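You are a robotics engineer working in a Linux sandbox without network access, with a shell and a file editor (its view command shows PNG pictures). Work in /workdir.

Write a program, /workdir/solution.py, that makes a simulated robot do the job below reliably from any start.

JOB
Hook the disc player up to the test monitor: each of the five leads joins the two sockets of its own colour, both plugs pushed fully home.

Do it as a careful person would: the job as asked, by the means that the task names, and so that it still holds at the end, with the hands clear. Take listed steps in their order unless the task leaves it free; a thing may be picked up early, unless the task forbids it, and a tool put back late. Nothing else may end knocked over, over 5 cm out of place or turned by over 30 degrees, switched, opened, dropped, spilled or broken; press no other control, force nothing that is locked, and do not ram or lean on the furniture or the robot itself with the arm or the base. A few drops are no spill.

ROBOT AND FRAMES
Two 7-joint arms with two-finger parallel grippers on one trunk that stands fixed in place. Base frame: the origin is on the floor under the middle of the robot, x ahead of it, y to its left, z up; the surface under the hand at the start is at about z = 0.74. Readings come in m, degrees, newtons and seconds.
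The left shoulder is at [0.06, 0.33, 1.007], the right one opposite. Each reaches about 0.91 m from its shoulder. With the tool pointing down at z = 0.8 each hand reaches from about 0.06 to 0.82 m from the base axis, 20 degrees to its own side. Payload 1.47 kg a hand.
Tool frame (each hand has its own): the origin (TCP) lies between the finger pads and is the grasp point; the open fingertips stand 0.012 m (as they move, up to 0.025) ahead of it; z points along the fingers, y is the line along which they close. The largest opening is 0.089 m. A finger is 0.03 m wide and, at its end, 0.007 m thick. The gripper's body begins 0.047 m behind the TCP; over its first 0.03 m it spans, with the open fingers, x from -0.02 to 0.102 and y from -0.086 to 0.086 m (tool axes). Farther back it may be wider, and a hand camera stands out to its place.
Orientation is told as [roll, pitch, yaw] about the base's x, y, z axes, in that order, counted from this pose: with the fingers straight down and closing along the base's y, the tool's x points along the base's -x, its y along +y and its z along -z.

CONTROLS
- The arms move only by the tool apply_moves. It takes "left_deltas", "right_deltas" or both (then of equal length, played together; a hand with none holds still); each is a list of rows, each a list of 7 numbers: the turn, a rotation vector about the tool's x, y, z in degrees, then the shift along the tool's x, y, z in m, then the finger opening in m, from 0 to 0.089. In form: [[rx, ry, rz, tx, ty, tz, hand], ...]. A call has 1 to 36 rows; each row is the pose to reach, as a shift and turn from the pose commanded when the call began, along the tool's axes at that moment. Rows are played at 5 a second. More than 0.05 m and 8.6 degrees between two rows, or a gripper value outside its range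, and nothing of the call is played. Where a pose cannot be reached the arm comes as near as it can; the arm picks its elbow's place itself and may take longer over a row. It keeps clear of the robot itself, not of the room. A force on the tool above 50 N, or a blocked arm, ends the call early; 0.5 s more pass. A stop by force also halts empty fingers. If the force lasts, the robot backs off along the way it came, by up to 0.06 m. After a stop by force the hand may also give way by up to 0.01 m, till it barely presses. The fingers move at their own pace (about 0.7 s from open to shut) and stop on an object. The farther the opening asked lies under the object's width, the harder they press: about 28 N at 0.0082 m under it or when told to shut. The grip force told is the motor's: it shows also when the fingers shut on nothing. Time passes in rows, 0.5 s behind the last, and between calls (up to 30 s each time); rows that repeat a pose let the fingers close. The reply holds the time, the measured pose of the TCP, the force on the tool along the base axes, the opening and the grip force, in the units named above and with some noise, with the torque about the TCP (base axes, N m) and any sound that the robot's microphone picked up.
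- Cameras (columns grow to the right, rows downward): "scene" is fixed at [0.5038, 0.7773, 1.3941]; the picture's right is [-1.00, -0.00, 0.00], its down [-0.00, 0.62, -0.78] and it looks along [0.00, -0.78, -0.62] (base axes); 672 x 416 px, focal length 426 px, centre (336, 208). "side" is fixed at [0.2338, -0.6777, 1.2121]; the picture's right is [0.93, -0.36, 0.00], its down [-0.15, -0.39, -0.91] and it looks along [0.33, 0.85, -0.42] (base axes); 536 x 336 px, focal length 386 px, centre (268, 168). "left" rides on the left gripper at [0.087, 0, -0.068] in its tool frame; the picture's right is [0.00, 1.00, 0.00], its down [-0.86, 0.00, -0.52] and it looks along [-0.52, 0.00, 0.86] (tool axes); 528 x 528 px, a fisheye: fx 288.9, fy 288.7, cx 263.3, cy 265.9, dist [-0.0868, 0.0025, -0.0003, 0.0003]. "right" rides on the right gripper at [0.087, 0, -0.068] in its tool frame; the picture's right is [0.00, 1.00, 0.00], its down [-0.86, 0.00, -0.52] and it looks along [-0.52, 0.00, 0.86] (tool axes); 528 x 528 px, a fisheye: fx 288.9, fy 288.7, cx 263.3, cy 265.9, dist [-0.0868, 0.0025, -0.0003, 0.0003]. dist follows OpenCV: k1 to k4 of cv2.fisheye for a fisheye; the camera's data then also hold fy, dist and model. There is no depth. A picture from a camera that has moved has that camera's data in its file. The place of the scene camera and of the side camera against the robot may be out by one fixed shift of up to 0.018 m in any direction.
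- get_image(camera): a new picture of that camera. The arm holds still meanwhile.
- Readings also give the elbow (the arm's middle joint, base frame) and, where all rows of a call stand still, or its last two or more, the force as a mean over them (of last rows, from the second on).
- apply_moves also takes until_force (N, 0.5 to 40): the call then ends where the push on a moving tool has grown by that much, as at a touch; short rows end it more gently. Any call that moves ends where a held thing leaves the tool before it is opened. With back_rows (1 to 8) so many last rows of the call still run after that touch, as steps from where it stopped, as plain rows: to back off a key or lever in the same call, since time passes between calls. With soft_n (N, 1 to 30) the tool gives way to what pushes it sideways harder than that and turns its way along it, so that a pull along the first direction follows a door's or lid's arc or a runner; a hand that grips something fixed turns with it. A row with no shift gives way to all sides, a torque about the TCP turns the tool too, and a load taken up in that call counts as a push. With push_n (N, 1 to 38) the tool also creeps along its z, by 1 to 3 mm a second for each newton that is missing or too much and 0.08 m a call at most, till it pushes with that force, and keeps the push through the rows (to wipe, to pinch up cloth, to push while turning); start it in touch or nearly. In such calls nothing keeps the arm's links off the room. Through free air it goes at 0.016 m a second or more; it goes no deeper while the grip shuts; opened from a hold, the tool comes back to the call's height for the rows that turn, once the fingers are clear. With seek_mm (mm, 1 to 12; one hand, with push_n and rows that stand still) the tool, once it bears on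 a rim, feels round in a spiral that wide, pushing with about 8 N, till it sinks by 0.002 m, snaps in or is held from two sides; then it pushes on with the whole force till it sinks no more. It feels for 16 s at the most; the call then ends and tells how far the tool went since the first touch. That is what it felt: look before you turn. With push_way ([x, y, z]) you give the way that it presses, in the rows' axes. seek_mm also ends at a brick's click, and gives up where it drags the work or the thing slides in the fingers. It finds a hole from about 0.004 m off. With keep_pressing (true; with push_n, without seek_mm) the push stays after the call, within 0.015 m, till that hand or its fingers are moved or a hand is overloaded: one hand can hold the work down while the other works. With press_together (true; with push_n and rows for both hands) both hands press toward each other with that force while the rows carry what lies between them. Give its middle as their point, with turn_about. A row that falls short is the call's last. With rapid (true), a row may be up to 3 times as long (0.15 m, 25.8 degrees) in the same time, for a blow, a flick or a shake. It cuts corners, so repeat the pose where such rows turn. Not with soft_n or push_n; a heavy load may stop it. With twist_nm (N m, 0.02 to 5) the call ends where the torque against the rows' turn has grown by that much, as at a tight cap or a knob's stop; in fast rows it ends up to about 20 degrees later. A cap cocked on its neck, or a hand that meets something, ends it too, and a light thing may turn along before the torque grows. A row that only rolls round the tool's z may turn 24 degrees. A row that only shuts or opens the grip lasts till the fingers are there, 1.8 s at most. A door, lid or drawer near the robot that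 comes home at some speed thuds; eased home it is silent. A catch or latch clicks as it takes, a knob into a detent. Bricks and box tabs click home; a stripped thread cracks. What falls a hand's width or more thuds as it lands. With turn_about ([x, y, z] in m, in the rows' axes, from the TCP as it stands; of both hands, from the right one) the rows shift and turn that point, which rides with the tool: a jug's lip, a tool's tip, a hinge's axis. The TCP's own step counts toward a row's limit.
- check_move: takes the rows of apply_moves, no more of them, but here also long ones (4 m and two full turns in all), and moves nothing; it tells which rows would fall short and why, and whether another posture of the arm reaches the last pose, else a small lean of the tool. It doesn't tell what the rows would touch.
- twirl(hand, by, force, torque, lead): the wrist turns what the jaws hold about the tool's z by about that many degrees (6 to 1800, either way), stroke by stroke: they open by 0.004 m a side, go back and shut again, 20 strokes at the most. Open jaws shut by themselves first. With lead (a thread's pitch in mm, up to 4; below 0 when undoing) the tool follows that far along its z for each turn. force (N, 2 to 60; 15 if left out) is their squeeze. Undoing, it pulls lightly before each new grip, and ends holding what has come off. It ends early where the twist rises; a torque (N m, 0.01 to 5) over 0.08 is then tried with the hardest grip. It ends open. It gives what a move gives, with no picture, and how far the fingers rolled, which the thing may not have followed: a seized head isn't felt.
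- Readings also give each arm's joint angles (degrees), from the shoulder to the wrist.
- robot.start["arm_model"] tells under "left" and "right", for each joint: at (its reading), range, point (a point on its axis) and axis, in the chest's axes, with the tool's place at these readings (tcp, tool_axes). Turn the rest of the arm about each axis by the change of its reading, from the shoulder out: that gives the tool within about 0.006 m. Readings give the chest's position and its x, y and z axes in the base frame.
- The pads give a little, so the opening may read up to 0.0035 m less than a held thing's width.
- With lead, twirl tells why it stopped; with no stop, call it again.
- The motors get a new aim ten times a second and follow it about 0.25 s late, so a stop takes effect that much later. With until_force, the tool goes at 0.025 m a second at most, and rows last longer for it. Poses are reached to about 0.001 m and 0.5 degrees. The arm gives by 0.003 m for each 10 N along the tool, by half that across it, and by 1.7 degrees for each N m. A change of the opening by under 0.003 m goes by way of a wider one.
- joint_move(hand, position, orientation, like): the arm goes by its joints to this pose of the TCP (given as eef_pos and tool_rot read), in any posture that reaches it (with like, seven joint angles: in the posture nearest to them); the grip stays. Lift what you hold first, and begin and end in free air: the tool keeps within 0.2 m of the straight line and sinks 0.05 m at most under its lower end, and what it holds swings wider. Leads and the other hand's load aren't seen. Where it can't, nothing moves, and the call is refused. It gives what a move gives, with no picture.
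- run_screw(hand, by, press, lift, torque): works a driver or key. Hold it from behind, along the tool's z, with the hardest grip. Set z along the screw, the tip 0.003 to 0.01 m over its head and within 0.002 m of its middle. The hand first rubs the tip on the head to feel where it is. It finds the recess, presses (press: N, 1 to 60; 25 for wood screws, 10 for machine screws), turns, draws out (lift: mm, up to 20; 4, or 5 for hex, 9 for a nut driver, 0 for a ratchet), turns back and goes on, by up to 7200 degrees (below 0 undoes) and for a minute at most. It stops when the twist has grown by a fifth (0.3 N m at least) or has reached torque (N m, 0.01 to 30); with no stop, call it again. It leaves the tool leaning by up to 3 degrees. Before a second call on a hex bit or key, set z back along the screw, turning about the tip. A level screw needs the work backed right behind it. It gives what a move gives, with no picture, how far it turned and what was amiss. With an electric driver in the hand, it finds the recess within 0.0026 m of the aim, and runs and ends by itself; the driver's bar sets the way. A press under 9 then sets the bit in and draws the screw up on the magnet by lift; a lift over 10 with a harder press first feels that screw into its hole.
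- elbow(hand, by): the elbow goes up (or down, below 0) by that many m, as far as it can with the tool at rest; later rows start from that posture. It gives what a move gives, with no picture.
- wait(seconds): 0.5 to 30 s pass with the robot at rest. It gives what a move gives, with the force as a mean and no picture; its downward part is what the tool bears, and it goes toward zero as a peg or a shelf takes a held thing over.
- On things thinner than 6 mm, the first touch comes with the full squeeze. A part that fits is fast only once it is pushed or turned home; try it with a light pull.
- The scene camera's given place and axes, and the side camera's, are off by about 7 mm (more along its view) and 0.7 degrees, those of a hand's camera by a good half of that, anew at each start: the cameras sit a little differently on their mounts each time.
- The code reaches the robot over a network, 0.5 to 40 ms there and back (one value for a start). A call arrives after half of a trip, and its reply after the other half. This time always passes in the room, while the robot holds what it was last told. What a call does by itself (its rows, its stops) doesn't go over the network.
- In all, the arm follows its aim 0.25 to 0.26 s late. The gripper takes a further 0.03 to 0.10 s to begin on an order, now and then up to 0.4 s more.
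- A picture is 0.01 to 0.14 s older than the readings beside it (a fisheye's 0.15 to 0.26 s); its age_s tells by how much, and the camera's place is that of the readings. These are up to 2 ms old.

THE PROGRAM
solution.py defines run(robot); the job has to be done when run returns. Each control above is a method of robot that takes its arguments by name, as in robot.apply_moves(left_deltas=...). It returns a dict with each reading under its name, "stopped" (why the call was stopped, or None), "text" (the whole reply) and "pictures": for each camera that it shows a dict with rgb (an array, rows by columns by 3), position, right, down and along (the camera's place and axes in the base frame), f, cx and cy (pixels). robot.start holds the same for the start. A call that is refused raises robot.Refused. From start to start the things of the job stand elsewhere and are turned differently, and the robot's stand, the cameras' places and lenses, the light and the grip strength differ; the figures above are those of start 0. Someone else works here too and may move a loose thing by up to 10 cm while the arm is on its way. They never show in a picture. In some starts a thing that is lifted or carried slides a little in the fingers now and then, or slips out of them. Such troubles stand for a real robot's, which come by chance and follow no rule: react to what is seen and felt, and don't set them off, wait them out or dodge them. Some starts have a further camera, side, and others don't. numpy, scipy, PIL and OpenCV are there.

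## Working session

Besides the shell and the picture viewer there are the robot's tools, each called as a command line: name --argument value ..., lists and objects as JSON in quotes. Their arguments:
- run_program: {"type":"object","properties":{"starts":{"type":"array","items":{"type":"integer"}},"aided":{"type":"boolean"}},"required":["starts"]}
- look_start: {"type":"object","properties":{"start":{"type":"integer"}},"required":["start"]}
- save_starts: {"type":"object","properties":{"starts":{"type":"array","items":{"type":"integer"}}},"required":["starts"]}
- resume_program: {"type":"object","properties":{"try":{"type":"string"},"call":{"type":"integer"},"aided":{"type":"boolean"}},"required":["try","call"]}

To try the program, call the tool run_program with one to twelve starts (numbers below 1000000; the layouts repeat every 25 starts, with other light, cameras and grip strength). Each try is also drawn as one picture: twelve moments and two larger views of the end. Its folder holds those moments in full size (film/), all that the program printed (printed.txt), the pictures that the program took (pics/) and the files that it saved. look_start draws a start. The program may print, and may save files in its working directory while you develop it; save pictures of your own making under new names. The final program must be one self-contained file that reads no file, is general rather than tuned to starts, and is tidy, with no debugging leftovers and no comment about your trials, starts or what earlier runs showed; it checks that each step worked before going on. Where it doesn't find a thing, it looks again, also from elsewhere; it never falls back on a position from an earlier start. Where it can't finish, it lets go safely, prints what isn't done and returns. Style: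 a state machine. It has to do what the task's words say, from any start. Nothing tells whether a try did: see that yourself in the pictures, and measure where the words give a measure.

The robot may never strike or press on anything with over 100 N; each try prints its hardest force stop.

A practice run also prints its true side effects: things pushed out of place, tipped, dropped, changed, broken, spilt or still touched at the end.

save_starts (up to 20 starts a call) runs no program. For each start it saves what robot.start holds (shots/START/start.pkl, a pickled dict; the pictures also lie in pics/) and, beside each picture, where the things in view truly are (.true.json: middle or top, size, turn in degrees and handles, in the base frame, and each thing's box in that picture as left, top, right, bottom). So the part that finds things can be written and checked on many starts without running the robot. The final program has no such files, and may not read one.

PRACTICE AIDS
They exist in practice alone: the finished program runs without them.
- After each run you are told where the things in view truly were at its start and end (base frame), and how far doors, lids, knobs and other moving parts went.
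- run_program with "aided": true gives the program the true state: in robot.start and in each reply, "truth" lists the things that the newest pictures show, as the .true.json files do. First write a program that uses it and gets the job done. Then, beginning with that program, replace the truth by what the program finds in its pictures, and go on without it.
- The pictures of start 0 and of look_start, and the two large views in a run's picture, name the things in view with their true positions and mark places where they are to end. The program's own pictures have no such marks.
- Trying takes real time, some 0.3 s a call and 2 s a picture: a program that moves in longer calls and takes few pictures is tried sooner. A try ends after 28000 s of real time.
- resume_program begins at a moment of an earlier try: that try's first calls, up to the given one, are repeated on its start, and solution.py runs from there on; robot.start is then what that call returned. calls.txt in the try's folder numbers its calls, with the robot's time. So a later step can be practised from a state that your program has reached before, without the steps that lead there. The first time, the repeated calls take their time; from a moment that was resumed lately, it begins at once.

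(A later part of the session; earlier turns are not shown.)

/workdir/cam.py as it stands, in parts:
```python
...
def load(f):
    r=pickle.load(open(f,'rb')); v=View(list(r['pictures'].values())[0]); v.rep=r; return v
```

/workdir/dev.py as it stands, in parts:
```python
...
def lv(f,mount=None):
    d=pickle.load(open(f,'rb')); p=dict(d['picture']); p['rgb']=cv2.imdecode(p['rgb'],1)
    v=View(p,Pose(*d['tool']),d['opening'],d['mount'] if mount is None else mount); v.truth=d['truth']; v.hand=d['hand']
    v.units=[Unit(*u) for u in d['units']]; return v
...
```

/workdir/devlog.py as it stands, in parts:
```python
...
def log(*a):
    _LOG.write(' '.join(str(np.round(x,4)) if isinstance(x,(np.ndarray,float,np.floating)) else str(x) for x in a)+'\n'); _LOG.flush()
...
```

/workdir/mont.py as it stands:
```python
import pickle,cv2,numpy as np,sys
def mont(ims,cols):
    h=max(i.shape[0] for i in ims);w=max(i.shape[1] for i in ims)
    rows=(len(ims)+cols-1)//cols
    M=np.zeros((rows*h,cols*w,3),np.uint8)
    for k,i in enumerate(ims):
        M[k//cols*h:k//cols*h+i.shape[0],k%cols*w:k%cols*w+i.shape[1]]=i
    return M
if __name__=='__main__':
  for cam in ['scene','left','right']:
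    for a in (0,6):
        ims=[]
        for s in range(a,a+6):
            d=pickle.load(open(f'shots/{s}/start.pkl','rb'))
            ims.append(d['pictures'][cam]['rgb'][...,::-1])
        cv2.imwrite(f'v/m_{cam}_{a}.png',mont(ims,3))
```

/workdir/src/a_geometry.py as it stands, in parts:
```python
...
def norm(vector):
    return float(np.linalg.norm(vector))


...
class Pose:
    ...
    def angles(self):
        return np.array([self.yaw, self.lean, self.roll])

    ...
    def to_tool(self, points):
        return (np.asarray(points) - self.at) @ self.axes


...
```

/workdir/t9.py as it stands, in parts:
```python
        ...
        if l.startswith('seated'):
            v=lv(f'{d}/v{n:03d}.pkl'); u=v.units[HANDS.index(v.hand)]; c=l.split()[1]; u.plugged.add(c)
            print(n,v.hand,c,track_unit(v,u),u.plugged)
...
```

run_program --starts '[25,27,30,36,39,42]' --aided true

```text
start 25: the program ran to its end; ended at 638 s after 417 calls; force stops 0; side effects: none; picture: runs/009_start25/film.png
truly, at the start (base frame, m): red phono lead middle [0.446, 0.116, 0.744]; red plug middle [0.428, 0.367, 0.746], turned 9.0 degrees; red plug middle [0.505, -0.126, 0.747], turned 112.0 degrees; white phono lead middle [0.433, -0.009, 0.743]; white plug middle [0.412, 0.237, 0.746], turned 16.0 degrees; white plug middle [0.485, -0.251, 0.746], turned 44.0 degrees; green phono lead middle [0.487, 0.061, 0.743]; green plug middle [0.551, 0.303, 0.746], turned 1.0 degrees; green plug middle [0.433, -0.185, 0.747], turned 75.0 degrees; orange phono lead middle [0.521, 0.031, 0.744]; orange plug middle [0.486, 0.274, 0.746], turned 8.0 degrees; orange plug middle [0.581, -0.209, 0.746], turned -180.0 degrees; blue phono lead middle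 [0.645, 0.139, 0.743]; blue plug middle [0.632, 0.39, 0.746], turned 14.0 degrees; blue plug middle [0.662, -0.112, 0.746], turned 23.0 degrees; blue damper middle [0.503, 0.476, 0.753], turned -90.0 degrees
truly, at the end (base frame, m): red phono lead middle [0.578, 0.052, 0.759]; red plug middle [0.684, 0.226, 0.772], turned -81.0 degrees; red plug middle [0.68, -0.111, 0.772], turned -92.0 degrees; white phono lead middle [0.473, 0.02, 0.743]; white plug middle [0.414, 0.262, 0.747], turned 15.0 degrees; white plug middle [0.517, -0.225, 0.746], turned 34.0 degrees; green phono lead middle [0.565, 0.137, 0.756]; green plug middle [0.674, 0.292, 0.772], turned 102.0 degrees; green plug middle [0.683, -0.012, 0.772], turned 64.0 degrees; orange phono lead middle [0.562, 0.065, 0.753]; orange plug middle [0.694, 0.161, 0.772], turned 103.0 degrees; orange plug middle [0.682, -0.045, 0.772], turned -81.0 degrees; blue phono lead middle [0.576, 0.09, 0.753]; blue plug middle [0.679, 0.259, 0.772], turned -87.0 degrees; blue plug middle [0.681, -0.078, 0.772], turned 81.0 degrees; blue damper middle [0.503, 0.476, 0.753], turned -90.0 degrees
DEV CAP
Not done: the white lead is not home in the player.
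Not done: the white lead is not home in the monitor.
sim 638.4 real 1575 {'FIND_UNITS': 1, 'CALIBRATE': 1, 'PLAN': 19, 'TAKE_CABLE': 5, 'LAY_DOWN': 10, 'TAKE_PLUG': 13, 'CARRY': 13, 'INSERT': 13, 'RELEASE': 8}

start 27: the program ran to its end; ended at 512 s after 335 calls; force stops 0; side effects: none; picture: runs/009_start27/film.png
truly, at the start (base frame, m): red phono lead middle [0.46, -0.065, 0.743]; red plug middle [0.414, 0.183, 0.746], turned 24.0 degrees; red plug middle [0.476, -0.315, 0.746], turned 25.0 degrees; white phono lead middle [0.486, 0.022, 0.743]; white plug middle [0.469, 0.273, 0.746], turned 166.0 degrees; white plug middle [0.503, -0.229, 0.746], turned 4.0 degrees; green phono lead middle [0.517, 0.007, 0.743]; green plug middle [0.509, 0.248, 0.746], turned 146.0 degrees; green plug middle [0.537, -0.233, 0.746], turned 156.0 degrees; orange phono lead middle [0.495, -0.039, 0.745]; orange plug middle [0.535, 0.202, 0.746], turned 147.0 degrees; orange plug middle [0.514, -0.288, 0.746], turned 2.0 degrees; blue phono lead middle [0.631, 0.044, 0.743]; blue plug middle [0.611, 0.295, 0.746], turned 16.0 degrees; blue plug middle [0.657, -0.206, 0.746], turned 25.0 degrees; blue damper middle [0.503, 0.376, 0.753], turned -90.0 degrees
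truly, at the end (base frame, m): red phono lead middle [0.583, -0.045, 0.76]; red plug middle [0.673, 0.133, 0.772], turned 133.0 degrees; red plug middle [0.695, -0.214, 0.772], turned -28.0 degrees; white phono lead middle [0.554, 0.01, 0.755]; white plug middle [0.676, 0.1, 0.772], turned -104.0 degrees; white plug middle [0.69, -0.082, 0.772], turned 92.0 degrees; green phono lead middle [0.571, 0.036, 0.755]; green plug middle [0.668, 0.198, 0.772], turned 95.0 degrees; green plug middle [0.691, -0.115, 0.772], turned 82.0 degrees; orange phono lead middle [0.56, -0.036, 0.753]; orange plug middle [0.679, 0.067, 0.772], turned 123.0 degrees; orange plug middle [0.692, -0.148, 0.772], turned 62.0 degrees; blue phono lead middle [0.583, -0.011, 0.753]; blue plug middle [0.671, 0.165, 0.772], turned -96.0 degrees; blue plug middle [0.693, -0.181, 0.772], turned -32.0 degrees; blue damper middle [0.503, 0.376, 0.753], turned -90.0 degrees
All five leads are home at both ends.
sim 512.4 real 1240 {'FIND_UNITS': 1, 'CALIBRATE': 1, 'PLAN': 14, 'TAKE_PLUG': 13, 'CARRY': 13, 'INSERT': 13, 'RELEASE': 10, 'LAY_DOWN': 3, 'CHECK': 1}

start 30: the program ran to its end; ended at 495 s after 325 calls; force stops 0; side effects: none; picture: runs/009_start30/film.png
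truly, at the start (base frame, m): red phono lead middle [0.424, 0.102, 0.743]; red plug middle [0.444, 0.352, 0.746], turned 7.0 degrees; red plug middle [0.409, -0.15, 0.746], turned 11.0 degrees; white phono lead middle [0.503, 0.155, 0.743]; white plug middle [0.512, 0.406, 0.746], turned 14.0 degrees; white plug middle [0.501, -0.097, 0.746], turned 9.0 degrees; green phono lead middle [0.565, 0.077, 0.744]; green plug middle [0.575, 0.327, 0.746], turned 0.0 degrees; green plug middle [0.575, -0.174, 0.746], turned -179.0 degrees; orange phono lead middle [0.56, 0.188, 0.743]; orange plug middle [0.546, 0.429, 0.746], turned 145.0 degrees; orange plug middle [0.599, -0.056, 0.746], turned 140.0 degrees; blue phono lead middle [0.644, 0.16, 0.743]; blue plug middle [0.659, 0.411, 0.746], turned 8.0 degrees; blue plug middle [0.635, -0.092, 0.746], turned 17.0 degrees
truly, at the end (base frame, m): red phono lead middle [0.576, 0.129, 0.76]; red plug middle [0.678, 0.299, 0.772], turned 67.0 degrees; red plug middle [0.681, -0.046, 0.772], turned -136.0 degrees; white phono lead middle [0.558, 0.179, 0.755]; white plug middle [0.68, 0.266, 0.772], turned 95.0 degrees; white plug middle [0.696, 0.085, 0.772], turned 82.0 degrees; green phono lead middle [0.572, 0.209, 0.754]; green plug middle [0.674, 0.365, 0.772], turned -88.0 degrees; green plug middle [0.692, 0.052, 0.772], turned -73.0 degrees; orange phono lead middle [0.564, 0.152, 0.754]; orange plug middle [0.682, 0.233, 0.772], turned -131.0 degrees; orange plug middle [0.688, 0.019, 0.772], turned 83.0 degrees; blue phono lead middle [0.581, 0.157, 0.756]; blue plug middle [0.676, 0.332, 0.772], turned -86.0 degrees; blue plug middle [0.685, -0.014, 0.772], turned -99.0 degrees; disc player middle [0.776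, 0.305, 0.769], turned -86.0 degrees
All five leads are home at both ends.
sim 494.5 real 1183 {'FIND_UNITS': 1, 'CALIBRATE': 1, 'PLAN': 14, 'TAKE_CABLE': 1, 'LAY_DOWN': 3, 'TAKE_PLUG': 12, 'CARRY': 12, 'INSERT': 12, 'RELEASE': 10, 'CHECK': 1}

start 36: the program ran to its end; ended at 508 s after 331 calls; force stops 0; side effects: none; picture: runs/009_start36/film.png
truly, at the start (base frame, m): red phono lead middle [0.594, 0.098, 0.743]; red plug middle [0.653, 0.338, 0.746], turned 8.0 degrees; red plug middle [0.558, -0.146, 0.746], turned 14.0 degrees; white phono lead middle [0.599, 0.109, 0.745]; white plug middle [0.608, 0.356, 0.746], turned 168.0 degrees; white plug middle [0.609, -0.138, 0.746], turned -1.0 degrees; green phono lead middle [0.503, 0.176, 0.743]; green plug middle [0.537, 0.426, 0.746], turned 10.0 degrees; green plug middle [0.474, -0.073, 0.746], turned 6.0 degrees; orange phono lead middle [0.611, 0.081, 0.745]; orange plug middle [0.579, 0.325, 0.746], turned -2.0 degrees; orange plug middle [0.677, -0.16, 0.746], turned -171.0 degrees; blue phono lead middle [0.66, 0.178, 0.743]; blue plug middle [0.674, 0.429, 0.746], turned 0.0 degrees; blue plug middle [0.627, -0.069, 0.747], turned 83.0 degrees; blue damper middle [0.503, 0.576, 0.753], turned -90.0 degrees
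truly, at the end (base frame, m): red phono lead middle [0.567, 0.174, 0.751]; red plug middle [0.68, 0.321, 0.772], turned 98.0 degrees; red plug middle [0.668, 0.01, 0.772], turned 73.0 degrees; white phono lead middle [0.581, 0.184, 0.748]; white plug middle [0.667, 0.326, 0.746], turned -100.0 degrees; white plug middle [0.677, 0.142, 0.772], turned 86.0 degrees; green phono lead middle [0.554, 0.248, 0.755]; green plug middle [0.671, 0.386, 0.772], turned 95.0 degrees; green plug middle [0.675, 0.109, 0.772], turned 84.0 degrees; orange phono lead middle [0.585, 0.131, 0.758]; orange plug middle [0.69, 0.255, 0.772], turned -81.0 degrees; orange plug middle [0.673, 0.076, 0.772], turned 87.0 degrees; blue phono lead middle [0.589, 0.204, 0.756]; blue plug middle [0.675, 0.353, 0.772], turned -92.0 degrees; blue plug middle [0.671, 0.043, 0.772], turned -83.0 degrees; blue damper middle [0.503, 0.576, 0.753], turned -90.0 degrees
Not done: the white lead is not home in the player.
sim 508.0 real 1271 {'FIND_UNITS': 1, 'CALIBRATE': 1, 'PLAN': 15, 'TAKE_PLUG': 11, 'CARRY': 10, 'INSERT': 9, 'RELEASE': 9, 'TAKE_CABLE': 2, 'CHECK': 2}

start 39: the program ran to its end; ended at 629 s after 396 calls; force stops 0; side effects: none; picture: runs/009_start39/film.png
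truly, at the start (base frame, m): red phono lead middle [0.493, 0.011, 0.743]; red plug middle [0.445, 0.255, 0.746], turned 21.0 degrees; red plug middle [0.548, -0.233, 0.746], turned 33.0 degrees; white phono lead middle [0.503, 0.0, 0.744]; white plug middle [0.507, 0.248, 0.746], turned -164.0 degrees; white plug middle [0.489, -0.25, 0.746], turned 10.0 degrees; green phono lead middle [0.582, 0.014, 0.743]; green plug middle [0.55, 0.26, 0.746], turned 19.0 degrees; green plug middle [0.636, -0.23, 0.746], turned 27.0 degrees; orange phono lead middle [0.577, 0.138, 0.744]; orange plug middle [0.567, 0.388, 0.746], turned 15.0 degrees; orange plug middle [0.571, -0.11, 0.747], turned 82.0 degrees; blue phono lead middle [0.611, 0.136, 0.743]; blue plug middle [0.595, 0.384, 0.746], turned 17.0 degrees; blue plug middle [0.667, -0.108, 0.746], turned 61.0 degrees; blue damper middle [0.503, 0.476, 0.753], turned -90.0 degrees
truly, at the end (base frame, m): red phono lead middle [0.49, 0.011, 0.743]; red plug middle [0.444, 0.256, 0.747], turned -176.0 degrees; red plug middle [0.548, -0.233, 0.746], turned 56.0 degrees; white phono lead middle [0.511, 0.149, 0.749]; white plug middle [0.529, 0.365, 0.747], turned 164.0 degrees; white plug middle [0.671, 0.037, 0.772], turned 87.0 degrees; green phono lead middle [0.555, 0.148, 0.754]; green plug middle [0.664, 0.308, 0.772], turned 91.0 degrees; green plug middle [0.669, 0.004, 0.772], turned 83.0 degrees; orange phono lead middle [0.548, 0.102, 0.754]; orange plug middle [0.669, 0.176, 0.772], turned 99.0 degrees; orange plug middle [0.668, -0.029, 0.772], turned 73.0 degrees; blue phono lead middle [0.648, -0.052, 0.745]; blue plug middle [0.604, 0.155, 0.747], turned -176.0 degrees; blue plug middle [0.65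, -0.228, 0.746], turned -7.0 degrees; blue damper middle [0.503, 0.476, 0.753], turned -90.0 degrees
DEV CAP
Not done: the red lead is not home in the player.
Not done: the red lead is not home in the monitor.
Not done: the blue lead is not home in the player.
Not done: the blue lead is not home in the monitor.
Not done: the white lead is not home in the player.
sim 628.8 real 1382 {'FIND_UNITS': 1, 'CALIBRATE': 1, 'PLAN': 22, 'TAKE_CABLE': 11, 'LAY_DOWN': 14, 'TAKE_PLUG': 10, 'CARRY': 9, 'INSERT': 9, 'RELEASE': 5}

start 42: the program ran to its end; ended at 389 s after 253 calls; force stops 0; side effects: none; picture: runs/009_start42/film.png
truly, at the start (base frame, m): red phono lead middle [0.426, 0.037, 0.744]; red plug middle [0.414, 0.288, 0.746], turned -178.0 degrees; red plug middle [0.438, -0.214, 0.746], turned 3.0 degrees; white phono lead middle [0.437, -0.028, 0.743]; white plug middle [0.361, 0.211, 0.746], turned -161.0 degrees; white plug middle [0.475, -0.274, 0.746], turned 3.0 degrees; green phono lead middle [0.518, 0.033, 0.743]; green plug middle [0.497, 0.283, 0.746], turned 22.0 degrees; green plug middle [0.544, -0.217, 0.746], turned 18.0 degrees; orange phono lead middle [0.631, -0.018, 0.743]; orange plug middle [0.607, 0.229, 0.746], turned 10.0 degrees; orange plug middle [0.675, -0.264, 0.746], turned 102.0 degrees; blue phono lead middle [0.607, 0.055, 0.744]; blue plug middle [0.64, 0.303, 0.746], turned -1.0 degrees; blue plug middle [0.615, -0.192, 0.746], turned 151.0 degrees; blue damper middle [0.503, 0.426, 0.753], turned -90.0 degrees
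truly, at the end (base frame, m): red phono lead middle [0.595, 0.018, 0.762]; red plug middle [0.682, 0.194, 0.772], turned -92.0 degrees; red plug middle [0.702, -0.156, 0.772], turned -90.0 degrees; white phono lead middle [0.562, 0.074, 0.757]; white plug middle [0.681, 0.161, 0.772], turned 88.0 degrees; white plug middle [0.702, -0.024, 0.772], turned 89.0 degrees; green phono lead middle [0.585, 0.104, 0.756]; green plug middle [0.685, 0.26, 0.772], turned 89.0 degrees; green plug middle [0.702, -0.057, 0.772], turned 88.0 degrees; orange phono lead middle [0.567, 0.027, 0.752]; orange plug middle [0.679, 0.128, 0.772], turned -93.0 degrees; orange plug middle [0.702, -0.09, 0.772], turned -72.0 degrees; blue phono lead middle [0.596, 0.053, 0.755]; blue plug middle [0.684, 0.227, 0.772], turned 88.0 degrees; blue plug middle [0.702, -0.122, 0.772], turned 89.0 degrees; blue damper middle [0.503, 0.426, 0.753], turned -90.0 degrees
All five leads are home at both ends.
sim 388.5 real 946 {'FIND_UNITS': 1, 'CALIBRATE': 1, 'PLAN': 11, 'TAKE_PLUG': 10, 'CARRY': 10, 'INSERT': 10, 'RELEASE': 10, 'CHECK': 1}
```

```bash
cd /workdir; cat > lg.py <<'E'
import sys,glob,re
d=sorted(glob.glob('runs/'+sys.argv[1]))[-1]
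out=[];cur='';n=0
for l in open(d+'/log.txt'):
    l=l.rstrip()
    if 'VIEW' in l: n=int(l.split()[2]); continue
    if l.startswith('   #'):
        call=l.split()[0]
        if 'stopped' in l and 'as much as was asked' not in l: cur+=' !STOP('+call+')'
        m=re.search(r"heard: ([a-z ]*)",l)
        if m and m.group(1)!='snap': cur+=' ('+m.group(1)+')'
        continue
    f=lambda s:' '.join('%.3f'%float(x) if abs(float(x))<1 else '%.0f'%float(x) for x in re.findall(r'-?\d+\.?\d*(?:e[-+]\d+)?',s))
    if l.startswith('STEP'):
        p=l.split(); print(cur); cur=f'{call} v{n} {p[1]} {p[2][0]} '+f(' '.join(p[3:]).split('Plug')[0])+(' CABLE' if 'cable' in l else '')+(' TO '+f(l.split('array')[1].split('score')[0]) if 'Plug' in l else '')
    elif l.startswith('plugs'):
        if not l.endswith('missing 0'): cur+=' miss'+l.split()[-1]+f'@v{n}'
    elif l.startswith('pushed'): cur+=' d%.0f'%float(l.split('[')[1].split()[0])
    elif l.startswith('seated'): cur+=' seat '+l.split('[')[1].split()[0]+'/'+l.split()[-1]
    elif l.startswith('room'): cur+=' '+l.replace('room ','').replace(' ','').replace('0.0','')
    elif l.startswith('unit ['): cur+=f' v{n}'
    elif l.startswith(('GIVE','BACK','unit not','unit moved','Trace','NOTE')): cur+=f' <{l[:100]} {call} v{n}>'
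    elif l.startswith('STATE'):
        s=l.split()[1]
        if s in('LAY_DOWN','RESEAT','CHECK','FREE','LIFT'): cur+=' '+s
print(cur)
E
python3 lg.py 009_start25;  python3 lg.py 009_start27; python3 lg.py 009_start30
```

```text
#19 v13 blue r 0.659 -0.045 0.745 -82 0.000 0.000 CABLE TO 0.631 -0.025 0.747 64 -96 LAY_DOWN
#33 v16 blue l 0.639 0.408 0.747 90 0.000 -0.000 (25,012) v18 d5 seat -1.12/0.96
#56 v21 blue r 0.627 -0.104 0.747 -102 0.000 0.000 (25,012) v23 d5 seat -0.97/0.96
#79 v26 orange r 0.585 -0.208 0.747 -78 0.000 0.000 (25,012) v28 d6 seat 0.01/0.96
#102 v31 orange l 0.489 0.312 0.747 78 0.000 -0.000 (25,012) v33 d6 seat -0.63/0.97
#126 v36 green r 0.434 -0.184 0.747 -102 0.000 10 (25,012) v38 d-1 d-3 d-3 <BACK OUT missed #147 v38> LAY_DOWN
#153 v40 green r 0.434 -0.197 0.747 -108 0.000 10 (25,012) v42 d-2 d-3 d-3 <BACK OUT missed #174 v42> LAY_DOWN
#180 v44 green r 0.494 0.143 0.745 -106 0.000 0.000 CABLE TO 0.538 0.157 0.747 64 -112 LAY_DOWN
#195 v47 green r 0.472 -0.060 0.745 -106 0.000 0.000 CABLE TO 0.455 -0.065 0.747 64 -112 LAY_DOWN
#209 v50 green r 0.439 -0.152 0.745 -92 0.000 0.000 CABLE TO 0.413 -0.155 0.747 64 -112 LAY_DOWN
#223 v53 green r 0.398 -0.198 0.747 -114 0.000 10 (25,012) v55 d5 seat -0.52/0.97 <unit moved [ 0.6968 -0.0452  0.7729] [ 0.6974 -0.044   0.7729] #246 v58>
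#246 v58 green l 0.570 0.352 0.747 72 0.000 -0.000 (25,012) v60 d5 seat -0.69/0.97
#270 v63 red l 0.445 0.374 0.747 108 0.000 -0.000 (25,012) v65 d5 seat -0.55/0.97
#294 v68 red r 0.524 -0.180 0.747 -90 0.000 0.000 (25,012) v70 d5 seat -0.18/0.97 miss1@v73
#320 v75 white r 0.488 -0.253 0.747 -78 0.000 10 (25,012) v77 d-0 d-2 d-2 <BACK OUT missed #341 v77> LAY_DOWN <unit not located #347 v79>
#347 v79 white r 0.489 -0.256 0.747 -78 0.000 10 (25,012) v81 d-1 d-2 d-2 <BACK OUT missed #368 v81> LAY_DOWN <unit not located #374 v83>
#374 v83 white r 0.482 -0.210 0.745 -82 0.000 0.000 CABLE TO 0.509 -0.175 0.747 64 -82 LAY_DOWN <unit moved [ 0.6971 -0.0451  0.7729] [ 0.6717 -0.0477  0.7729] #388 v86>
#388 v86 white r 0.517 -0.231 0.747 -84 0.000 0.000 (25,012) <unit moved [ 0.6717 -0.0477  0.7729] [ 0.6968 -0.0451  0.7729] #398 v88> v89 d0 d-1 d-1 <BACK OUT missed #411 v89> LAY_DOWN

#19 v13 blue l 0.613 0.294 0.747 96 0.000 -0.000 (25,012) v15 d6 seat -1.24/0.95
#42 v18 blue r 0.659 -0.208 0.747 -78 0.000 0.000 (25,012) v20 d-2 d-3 d-3 <BACK OUT missed #63 v20> LAY_DOWN
#69 v22 blue r 0.665 -0.214 0.747 -72 0.000 0.000 (25,012) v24 d5 seat -0.84/0.96
#93 v27 orange r 0.515 -0.286 0.747 -90 0.000 0.000 (25,012) v29 d6 seat -0.12/0.97
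#116 v32 orange l 0.541 0.220 0.747 72 0.000 -0.000 (25,012) v34 d8 seat -0.5/0.96
#139 v37 green r 0.539 -0.228 0.747 -102 0.000 0.000 (25,012) v39 d4 d-4 d-5 <BACK OUT missed #160 v39> LAY_DOWN
#166 v41 green r 0.537 -0.234 0.747 -102 0.000 0.000 (25,012) v43 d4 seat -0.72/0.97 <unit not located #190 v46>
#190 v46 green l 0.501 0.250 0.747 84 0.000 -0.000 (25,012) v48 d7 seat -0.52/0.97
#213 v51 white l 0.470 0.278 0.747 90 0.000 -0.000 (25,012) v53 d7 seat -0.53/0.97 <unit not located #236 v55>
#236 v56 white r 0.506 -0.250 0.747 -78 0.000 0.000 (21,012) v58 d6 seat 0.2/0.97 <unit not located #259 v61>
#259 v61 red r 0.476 -0.312 0.747 -90 0.000 0.000 (25,012) v63 d3 d-6 d3 <BACK OUT missed #279 v63> LAY_DOWN <unit moved [ 0.707  -0.146   0.7727] [ 0.7073 -0.1458  0.7727] #285 v65>
#285 v65 red r 0.476 -0.318 0.747 -90 0.000 0.000 (25,012) v67 d5 seat -0.6/0.96
#308 v70 red l 0.421 0.148 0.747 108 0.000 -0.000 (25,012) v72 d6 seat -0.58/0.96 CHECK seat -1.28/0.94 seat 0.23/0.96 seat 0.79/0.96 seat -0.02/0.97 seat -0.62/0.96 seat -0.95/0.95 seat -0.44/0.96 seat 0.38/0.97 seat -0.04/0.97 seat 0.71/0.96

#19 v13 blue l 0.648 0.310 0.744 73 0.000 0.000 CABLE TO 0.622 0.306 0.746 64 100 LAY_DOWN
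#34 v16 blue r 0.615 -0.092 0.746 -96 0.000 10 (25,012) v18 d-0 d-2 d-2 <BACK OUT missed #56 v18> LAY_DOWN
#62 v20 blue r 0.615 -0.098 0.746 -96 0.000 10 (25,012) v22 d4 seat -0.71/0.97
#85 v25 blue l 0.615 0.400 0.746 78 0.000 0.000 (25,012) v27 d6 seat -0.79/0.96
#108 v30 orange l 0.548 0.428 0.746 78 0.000 -0.000 (25,012) v32 d7 seat -0.52/0.96
#132 v35 orange r 0.597 -0.055 0.746 -96 8 10 (25,012) v37 d1 d-1 d-1 <BACK OUT missed #153 v37> LAY_DOWN
#159 v39 orange r 0.601 -0.079 0.746 -60 8 10 (25,012) v41 d7 seat -0.09/0.96
#182 v44 green r 0.575 -0.163 0.746 -78 8 10 (25,012) v46 d7 seat -0.14/0.97 <unit not located #206 v49>
#206 v49 green l 0.593 0.375 0.746 66 0.000 0.000 (25,012) v51 d5 seat -0.38/0.96
#229 v54 white r 0.503 -0.098 0.746 -78 12 15 (25,012) v56 d8 seat 0.32/0.96 <unit not located #253 v59>
#253 v59 white l 0.521 0.441 0.746 66 0.000 -0.000 (25,012) v61 d7 seat -0.46/0.97 <unit moved [0.6914 0.299  0.7719] [0.6927 0.2993 0.7719] #276 v63> <unit not located #276 v64>
#276 v64 red r 0.410 -0.150 0.746 -96 0.000 0.000 (25,012) v66 d6 seat -0.64/0.97 <unit not located #299 v69>
#299 v69 red l 0.446 0.346 0.746 102 0.000 -0.000 (25,012) v71 d7 seat -0.98/0.97 CHECK seat -0.52/0.96 seat -0.8/0.96 seat 0.1/0.96 seat 0.14/0.96 seat -0.04/0.96 seat 0.37/0.96 seat -2.29/0.93 seat 0.21/0.96 seat -0.17/0.96 seat 1.02/0.96
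```

```bash
cd /workdir; python3 lg.py 009_start36;  python3 lg.py 009_start39; python3 lg.py 009_start42
```

```text
#18 v12 blue r 0.628 -0.067 0.747 -108 0.000 10 (25,046) v14 d8 seat -0.72/0.96
#41 v17 blue l 0.678 0.453 0.747 90 0.000 0.000 (25,046) v19 d8 seat -1.18/0.96
#65 v22 red r 0.557 -0.149 0.747 -84 0.000 0.000 (25,012) v24 d7 seat -0.68/0.97
#88 v27 red l 0.651 0.357 0.747 78 0.000 0.000 (25,012) v29 d7 seat -0.88/0.97
#111 v32 white r 0.612 -0.143 0.747 -90 12 15 (25,012) v34 d9 seat -1.92/0.95
#134 v37 white l 0.620 0.351 0.747 54 0.000 -0.000 (25,046) <unit not located #144 v39> <unit not located #146 v40> <unit not located #148 v41> <GIVE UP lost #150 v41> <unit moved [0.71   0.3524 0.7726] [0.6919 0.3248 0.7726] #153 v42>
#153 v43 white l 0.631 0.293 0.747 6 0.000 -0.000 (25,046) <GIVE UP blocked #162 v45> miss1@v47 miss1@v49 miss1@v51
#170 v51 orange r 0.662 -0.149 0.747 -60 8 10 (25,012) v53 d8 seat -0.72/0.96 <unit moved [0.6855 0.0751 0.7726] [0.6858 0.0737 0.7726] #193 v56> miss1@v56 miss1@v58 miss1@v60
#199 v60 orange l 0.558 0.323 0.747 78 0.000 -0.000 (25,012) v62 d8 seat -0.45/0.96 <unit moved [0.6858 0.0737 0.7726] [0.6861 0.0739 0.7726] #223 v65> miss1@v65 miss1@v67 miss1@v69
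#229 v69 white l 0.637 0.330 0.745 -5 0.000 0.000 CABLE TO 0.605 0.354 0.747 64 82 <GIVE UP no cable #232 v70> miss1@v72 miss1@v74 miss1@v76
#241 v76 green r 0.473 -0.071 0.747 -96 12 15 (25,012) v78 d7 seat 0.37/0.96 <unit moved [0.6854 0.0749 0.7726] [0.6862 0.0736 0.7726] #265 v81> miss1@v81 miss1@v83 miss1@v85
#271 v85 green l 0.547 0.471 0.747 66 0.000 0.000 (25,012) v87 d8 seat -0.54/0.97 <unit not located #294 v90> miss1@v90 miss1@v92 miss1@v94
#300 v94 white l 0.612 0.557 0.745 -7 0.000 0.000 CABLE TO 0.579 0.188 0.747 64 85 <GIVE UP no cable #304 v95> <unit not located #307 v96> <unit moved [0.6862 0.0736 0.7726] [0.686  0.0739 0.7726] #307 v97> miss1@v97 miss1@v99 miss1@v101 CHECK seat 0.13/0.97 seat -0.2/0.96 seat -0.41/0.96 seat -1.19/0.93 seat -0.38/0.96 seat -1.04/0.96 seat -2.89/0.9 seat 0.32/0.96 seat 0.4/0.95 <unit moved [0.6934 0.3236 0.7726] [0.6928 0.3242 0.7726] #319 v104> <unit not located #319 v105> miss1@v105 miss1@v107 miss1@v109 CHECK seat 0.23/0.97 seat -0.65/0.97 seat -0.4/0.96 seat -1.34/0.94 seat 0.03/0.96 seat -0.7/0.96 seat -2.3/0.93 seat 0.56/0.96 seat 0.15/0.96

#19 v13 blue l 0.585 0.212 0.744 85 0.000 0.000 CABLE TO 0.626 0.088 0.746 64 100 LAY_DOWN
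#34 v16 blue r 0.662 -0.209 0.746 -102 0.000 0.000 <GIVE UP no room #37 v17>
#40 v19 blue r 0.646 0.051 0.744 -53 0.000 0.000 CABLE TO 0.641 0.020 0.746 64 -77 LAY_DOWN
#54 v22 blue r 0.668 -0.178 0.744 -103 0.000 0.000 CABLE TO 0.682 -0.206 0.746 64 -79 <GIVE UP no cable #57 v23>
#60 v25 blue r 0.645 0.035 0.744 -56 0.000 0.000 CABLE TO 0.640 0.003 0.746 64 -79 LAY_DOWN
#74 v28 blue r 0.646 0.001 0.744 -51 0.000 0.000 CABLE TO 0.642 -0.032 0.746 64 -77 LAY_DOWN
#88 v31 blue r 0.631 -0.003 0.744 -78 0.000 0.000 CABLE TO 0.644 -0.032 0.746 64 -78 LAY_DOWN
#102 v34 blue r 0.631 -0.012 0.744 -87 0.000 0.000 CABLE TO 0.643 -0.034 0.746 64 -77 LAY_DOWN
#116 v37 blue r 0.625 -0.037 0.744 -69 0.000 0.000 CABLE TO 0.642 -0.059 0.746 64 -75 LAY_DOWN
#130 v40 orange l 0.569 0.386 0.746 90 0.000 -0.000 (25,012) v42 d5 seat -0.03/0.96
#153 v45 orange r 0.582 -0.178 0.746 -90 0.000 0.000 (25,012) v47 d6 seat -0.6/0.96
#176 v50 green r 0.627 -0.177 0.744 -77 0.000 0.000 CABLE TO 0.598 -0.152 0.746 64 -86 LAY_DOWN
#190 v53 green r 0.606 -0.204 0.746 -84 0.000 10 (25,012) v55 d-2 d-4 d-4 <BACK OUT missed #211 v55> LAY_DOWN
#217 v57 green r 0.608 -0.208 0.746 -84 0.000 0.000 (25,012) v59 d-3 d-4 d-4 <BACK OUT missed #238 v59> LAY_DOWN
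#244 v61 green r 0.605 -0.162 0.744 -87 0.000 0.000 CABLE TO 0.580 -0.122 0.746 64 -89 LAY_DOWN
#258 v64 green r 0.584 -0.174 0.746 -90 0.000 10 (25,012) v66 d-1 d-3 d-3 <BACK OUT missed #279 v66> LAY_DOWN
#285 v68 green r 0.586 -0.178 0.746 -90 0.000 10 (25,012) v70 d-4 d-4 d2 <BACK OUT missed #306 v70> LAY_DOWN
#312 v72 green r 0.589 -0.135 0.744 -87 0.000 0.000 CABLE TO 0.583 -0.084 0.746 64 -80 LAY_DOWN
#326 v75 green r 0.596 -0.136 0.746 -78 0.000 10 (25,012) v77 d5 seat -0.67/0.97
#350 v80 green l 0.527 0.392 0.746 90 0.000 -0.000 (25,012) v82 d6 seat -0.41/0.96
#373 v85 white r 0.494 -0.250 0.746 -90 0.000 10 (25,012) v87 d6 seat -0.86/0.97

#19 v13 orange r 0.676 -0.263 0.747 -78 0.000 0.000 (25,012) v15 d7 seat -0.59/0.97
#42 v18 orange l 0.611 0.303 0.747 84 0.000 -0.000 (25,012) v20 d9 seat -0.1/0.96
#66 v23 blue r 0.613 -0.189 0.747 -72 0.000 0.000 (25,012) v25 d5 seat -1.41/0.96
#89 v28 blue l 0.613 0.259 0.747 66 0.000 -0.000 (25,012) v30 d7 seat -0.65/0.96
#112 v33 green r 0.543 -0.216 0.747 -84 0.000 10 (25,012) v35 d7 seat -0.71/0.97 <unit not located #135 v38>
#135 v38 green l 0.499 0.308 0.747 78 0.000 -0.000 (25,012) v40 d8 seat -0.35/0.97
#158 v43 white r 0.475 -0.279 0.747 -90 0.000 10 (25,012) v45 d8 seat -0.74/0.97 <unit not located #181 v48>
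#181 v48 white l 0.342 0.246 0.747 102 0.000 -0.000 (25,012) v50 d8 seat 0.5/0.97 <unit not located #204 v52> <unit not located #204 v53>
#204 v53 red l 0.433 0.288 0.747 108 0.000 -0.000 (25,012) v55 d8 seat 0.4/0.96 <unit not located #227 v57> <unit not located #227 v58>
#227 v58 red r 0.459 -0.174 0.747 -96 0.000 0.000 (25,012) v60 d7 seat -0.74/0.97 CHECK seat 0.08/0.96 seat 0.91/0.96 seat 1.07/0.96 seat 0.9/0.96 seat 0.68/0.96 seat -0.09/0.96 seat -1.11/0.97 seat -0.33/0.96 seat 0.03/0.97 seat -1.41/0.95
```

```bash
cd /workdir; cat > t10.py <<'E'
from dev import *
import re
ims=[]
for a in sys.argv[1:]:
    s,ns=a.split(':'); d=sorted(glob.glob('runs/*_start'+s))[-1]
    for n in map(int,ns.split(',')):
        v=lv(f'{d}/v{n:03d}.pkl')
        x0,y0=int(v.centre[0])-45,int(v.centre[1])-50
        im=cv2.resize(v.rgb[y0:y0+170,x0:x0+90,::-1],None,fx=3,fy=3,interpolation=cv2.INTER_CUBIC)
        im=np.clip(255*(im/255)**0.7*1.1,0,255).astype(np.uint8)
        pl=[t for t in v.truth if 'plug' in t['name']] if v.truth else []
        if pl:
            t=min(pl,key=lambda t:norm(np.array(t['middle'])-v.tool.at)); q=v.tool.to_tool(t['middle'])*1000
            print(s,n,t['name'],q.round(1),t.get('size'),t.get('turned'),v.tool.angles.round(0))
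            cv2.putText(im,str(q.round(1)),(5,495),0,0.6,(0,255,255),1)
        cv2.putText(im,f'{s}:{n}{v.hand[0]}',(5,20),0,0.6,(0,255,255),1); ims.append(im)
cv2.imwrite('v/a.png',mont(ims,7))
E
python3 - <<'E'
import pickle
d=pickle.load(open('/workdir/runs/009_start25/v038.pkl','rb')); print(d['truth'][:3])
E
python3 t10.py 25:38,42,55,77,89 27:20,24,39,63 30:18,22,37 39:55,70; sed -n '/^STEP green right/,/BACK OUT/p' runs/009_start25/log.txt | head -32 | cut -c1-170
```

```text
[{'name': 'red phono lead', 'centre': [0.479, 0.122, 0.745], 'corners': [[0.432, 0.343, 0.747], [0.502, -0.102, 0.747], [0.502, -0.102, 0.747], [0.432, 0.343, 0.747]], 'top_z': 0.747}, {'name': 'red plug', 'centre': [0.427, 0.368, 0.747], 'size': [0.013, 0.013, 0.055], 'yaw': -169.0, 'tilt': 90, 'foot_top_z': [0.74, 0.753]}, {'name': 'red plug', 'centre': [0.506, -0.127, 0.747], 'size': [0.013, 0.013, 0.055], 'yaw': 10.0, 'tilt': 90, 'foot_top_z': [0.74, 0.753]}]
STEP green right [ 0.4337 -0.1845  0.7472] -102.0 0 10.0  None
STATE TAKE_PLUG
   #129 t=189.4 apply  r n17 [0.4339, -0.1835, 0.8315] [-0.2, 0.1, -102.3] F[-0.19, 0.01, 0.37] w0.0253 
   #130 VIEW 37 right real 411
refined [ 0.4346 -0.1826  0.7472] -100.8535 0.9406 by [0.0009 0.0019 0.    ]
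room (0.025, 0.0012)
   #131 t=190.9 apply  r n2 [0.4359, -0.1776, 0.8014] [0.2, 0.0, -101.0] F[-0.4, 0.1, -0.4] w0.0253 
   #132 t=192.1 apply {'until_force': 8} r n3 [0.4357, -0.1777, 0.7875] [0.2, 0.0, -101.0] F[0.4, -1.1, -0.3] w0.0253 
   #133 t=193.4 apply {'until_force': 6} r n4 [0.4352, -0.1777, 0.7716] [0.2, 0.0, -101.0] F[-0.4, 0.6, -0.2] w0.0253 
   #134 t=194.7 apply  r n4 [0.4358, -0.1768, 0.7675] [0.2, 0.0, -101.0] F[-0.28, -0.09, 0.04] w0.0253 
   #135 t=196.2 apply  r n3 [0.4358, -0.1768, 0.7675] [0.2, 0.0, -101.0] F[-0.08, 0.03, 0.04] w0.0128 
STATE CARRY
   #136 t=201.2 apply  r n22 [0.6479, -0.0142, 0.8655] [10.2, -0.1, -1.3] F[0.32, -0.19, -0.05] w0.0128 
   #137 VIEW 38 right real 440
unit [ 0.6969 -0.0452  0.7729] -1.5815 by [ 0.0002 -0.0005  0.    ]
STATE INSERT
   #138 t=202.5 apply  r n3 [0.6486, -0.0142, 0.8169] [10.3, -0.1, -1.3] F[0.4, -0.7, -0.2] w0.0128 
   #139 t=204.0 apply {'until_force': 8} r n5 [0.652, -0.0135, 0.7932] [9.9, 0.1, -1.8] F[-0.2, -0.3, 0.3] w0.0128 
   #140 t=205.3 apply  r n4 [0.6617, -0.0146, 0.7924] [9.8, 0.2, -1.8] F[0.0, 0.5, 0.3] w0.0128 
aimed [-2.6987 -0.1109 -0.6205]
   #141 t=206.9 apply {'until_force': 6} r n14 [0.663, -0.0152, 0.7932] [9.8, 0.2, -1.8] F[0.0, 1.1, -0.2] w0.0128 ["stopped in row 5 (right hand): the force on the tool 
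pushed [-1.3827 -0.6748  0.1795]
   #142 t=207.9 apply  r n2 [0.6556, -0.0139, 0.7952] [9.8, 0.2, -1.8] F[-0.9, -0.6, -1.0] w0.0128 
   #143 t=209.0 apply  r n3 [0.6609, -0.0146, 0.7974] [9.8, 0.3, -1.8] F[-1.5, -0.7, -0.3] w0.0128 
aimed [-3.5335 -0.1329  4.3213]
   #144 t=210.4 apply {'until_force': 6} r n15 [0.661, -0.0141, 0.7971] [9.4, 0.4, -1.7] F[-1.0, -0.2, 0.0] w0.0128 ["stopped in row 4 (right hand): the force on the tool
pushed [-3.4888  0.2885  3.9396]
   #145 t=211.5 apply  r n3 [0.6563, -0.0148, 0.7905] [9.8, 0.1, -1.7] F[0.7, -0.8, -0.9] w0.0128 
   #146 t=212.4 apply  r n2 [0.6612, -0.0148, 0.7879] [9.8, 0.3, -1.7] F[-3.1, 0.3, 0.1] w0.0128 
aimed [-3.234  -0.2663 -5.1787]
   #147 t=214.2 apply {'until_force': 6} r n15 [0.6612, -0.0152, 0.7876] [9.4, 0.6, -1.5] F[-2.5, -1.0, 0.3] w0.0128 ["stopped in row 7 (right hand): the force on the too
pushed [-3.3408 -0.6894 -5.6765]Traceback (most recent call last):
  File "/workdir/t10.py", line 13, in <module>
    t=min(pl,key=lambda t:norm(np.array(t['middle'])-v.tool.at)); q=v.tool.to_tool(t['middle'])*1000
  File "/workdir/t10.py", line 13, in <lambda>
    t=min(pl,key=lambda t:norm(np.array(t['middle'])-v.tool.at)); q=v.tool.to_tool(t['middle'])*1000
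                                        ~^^^^^^^^^^
KeyError: 'middle'
```

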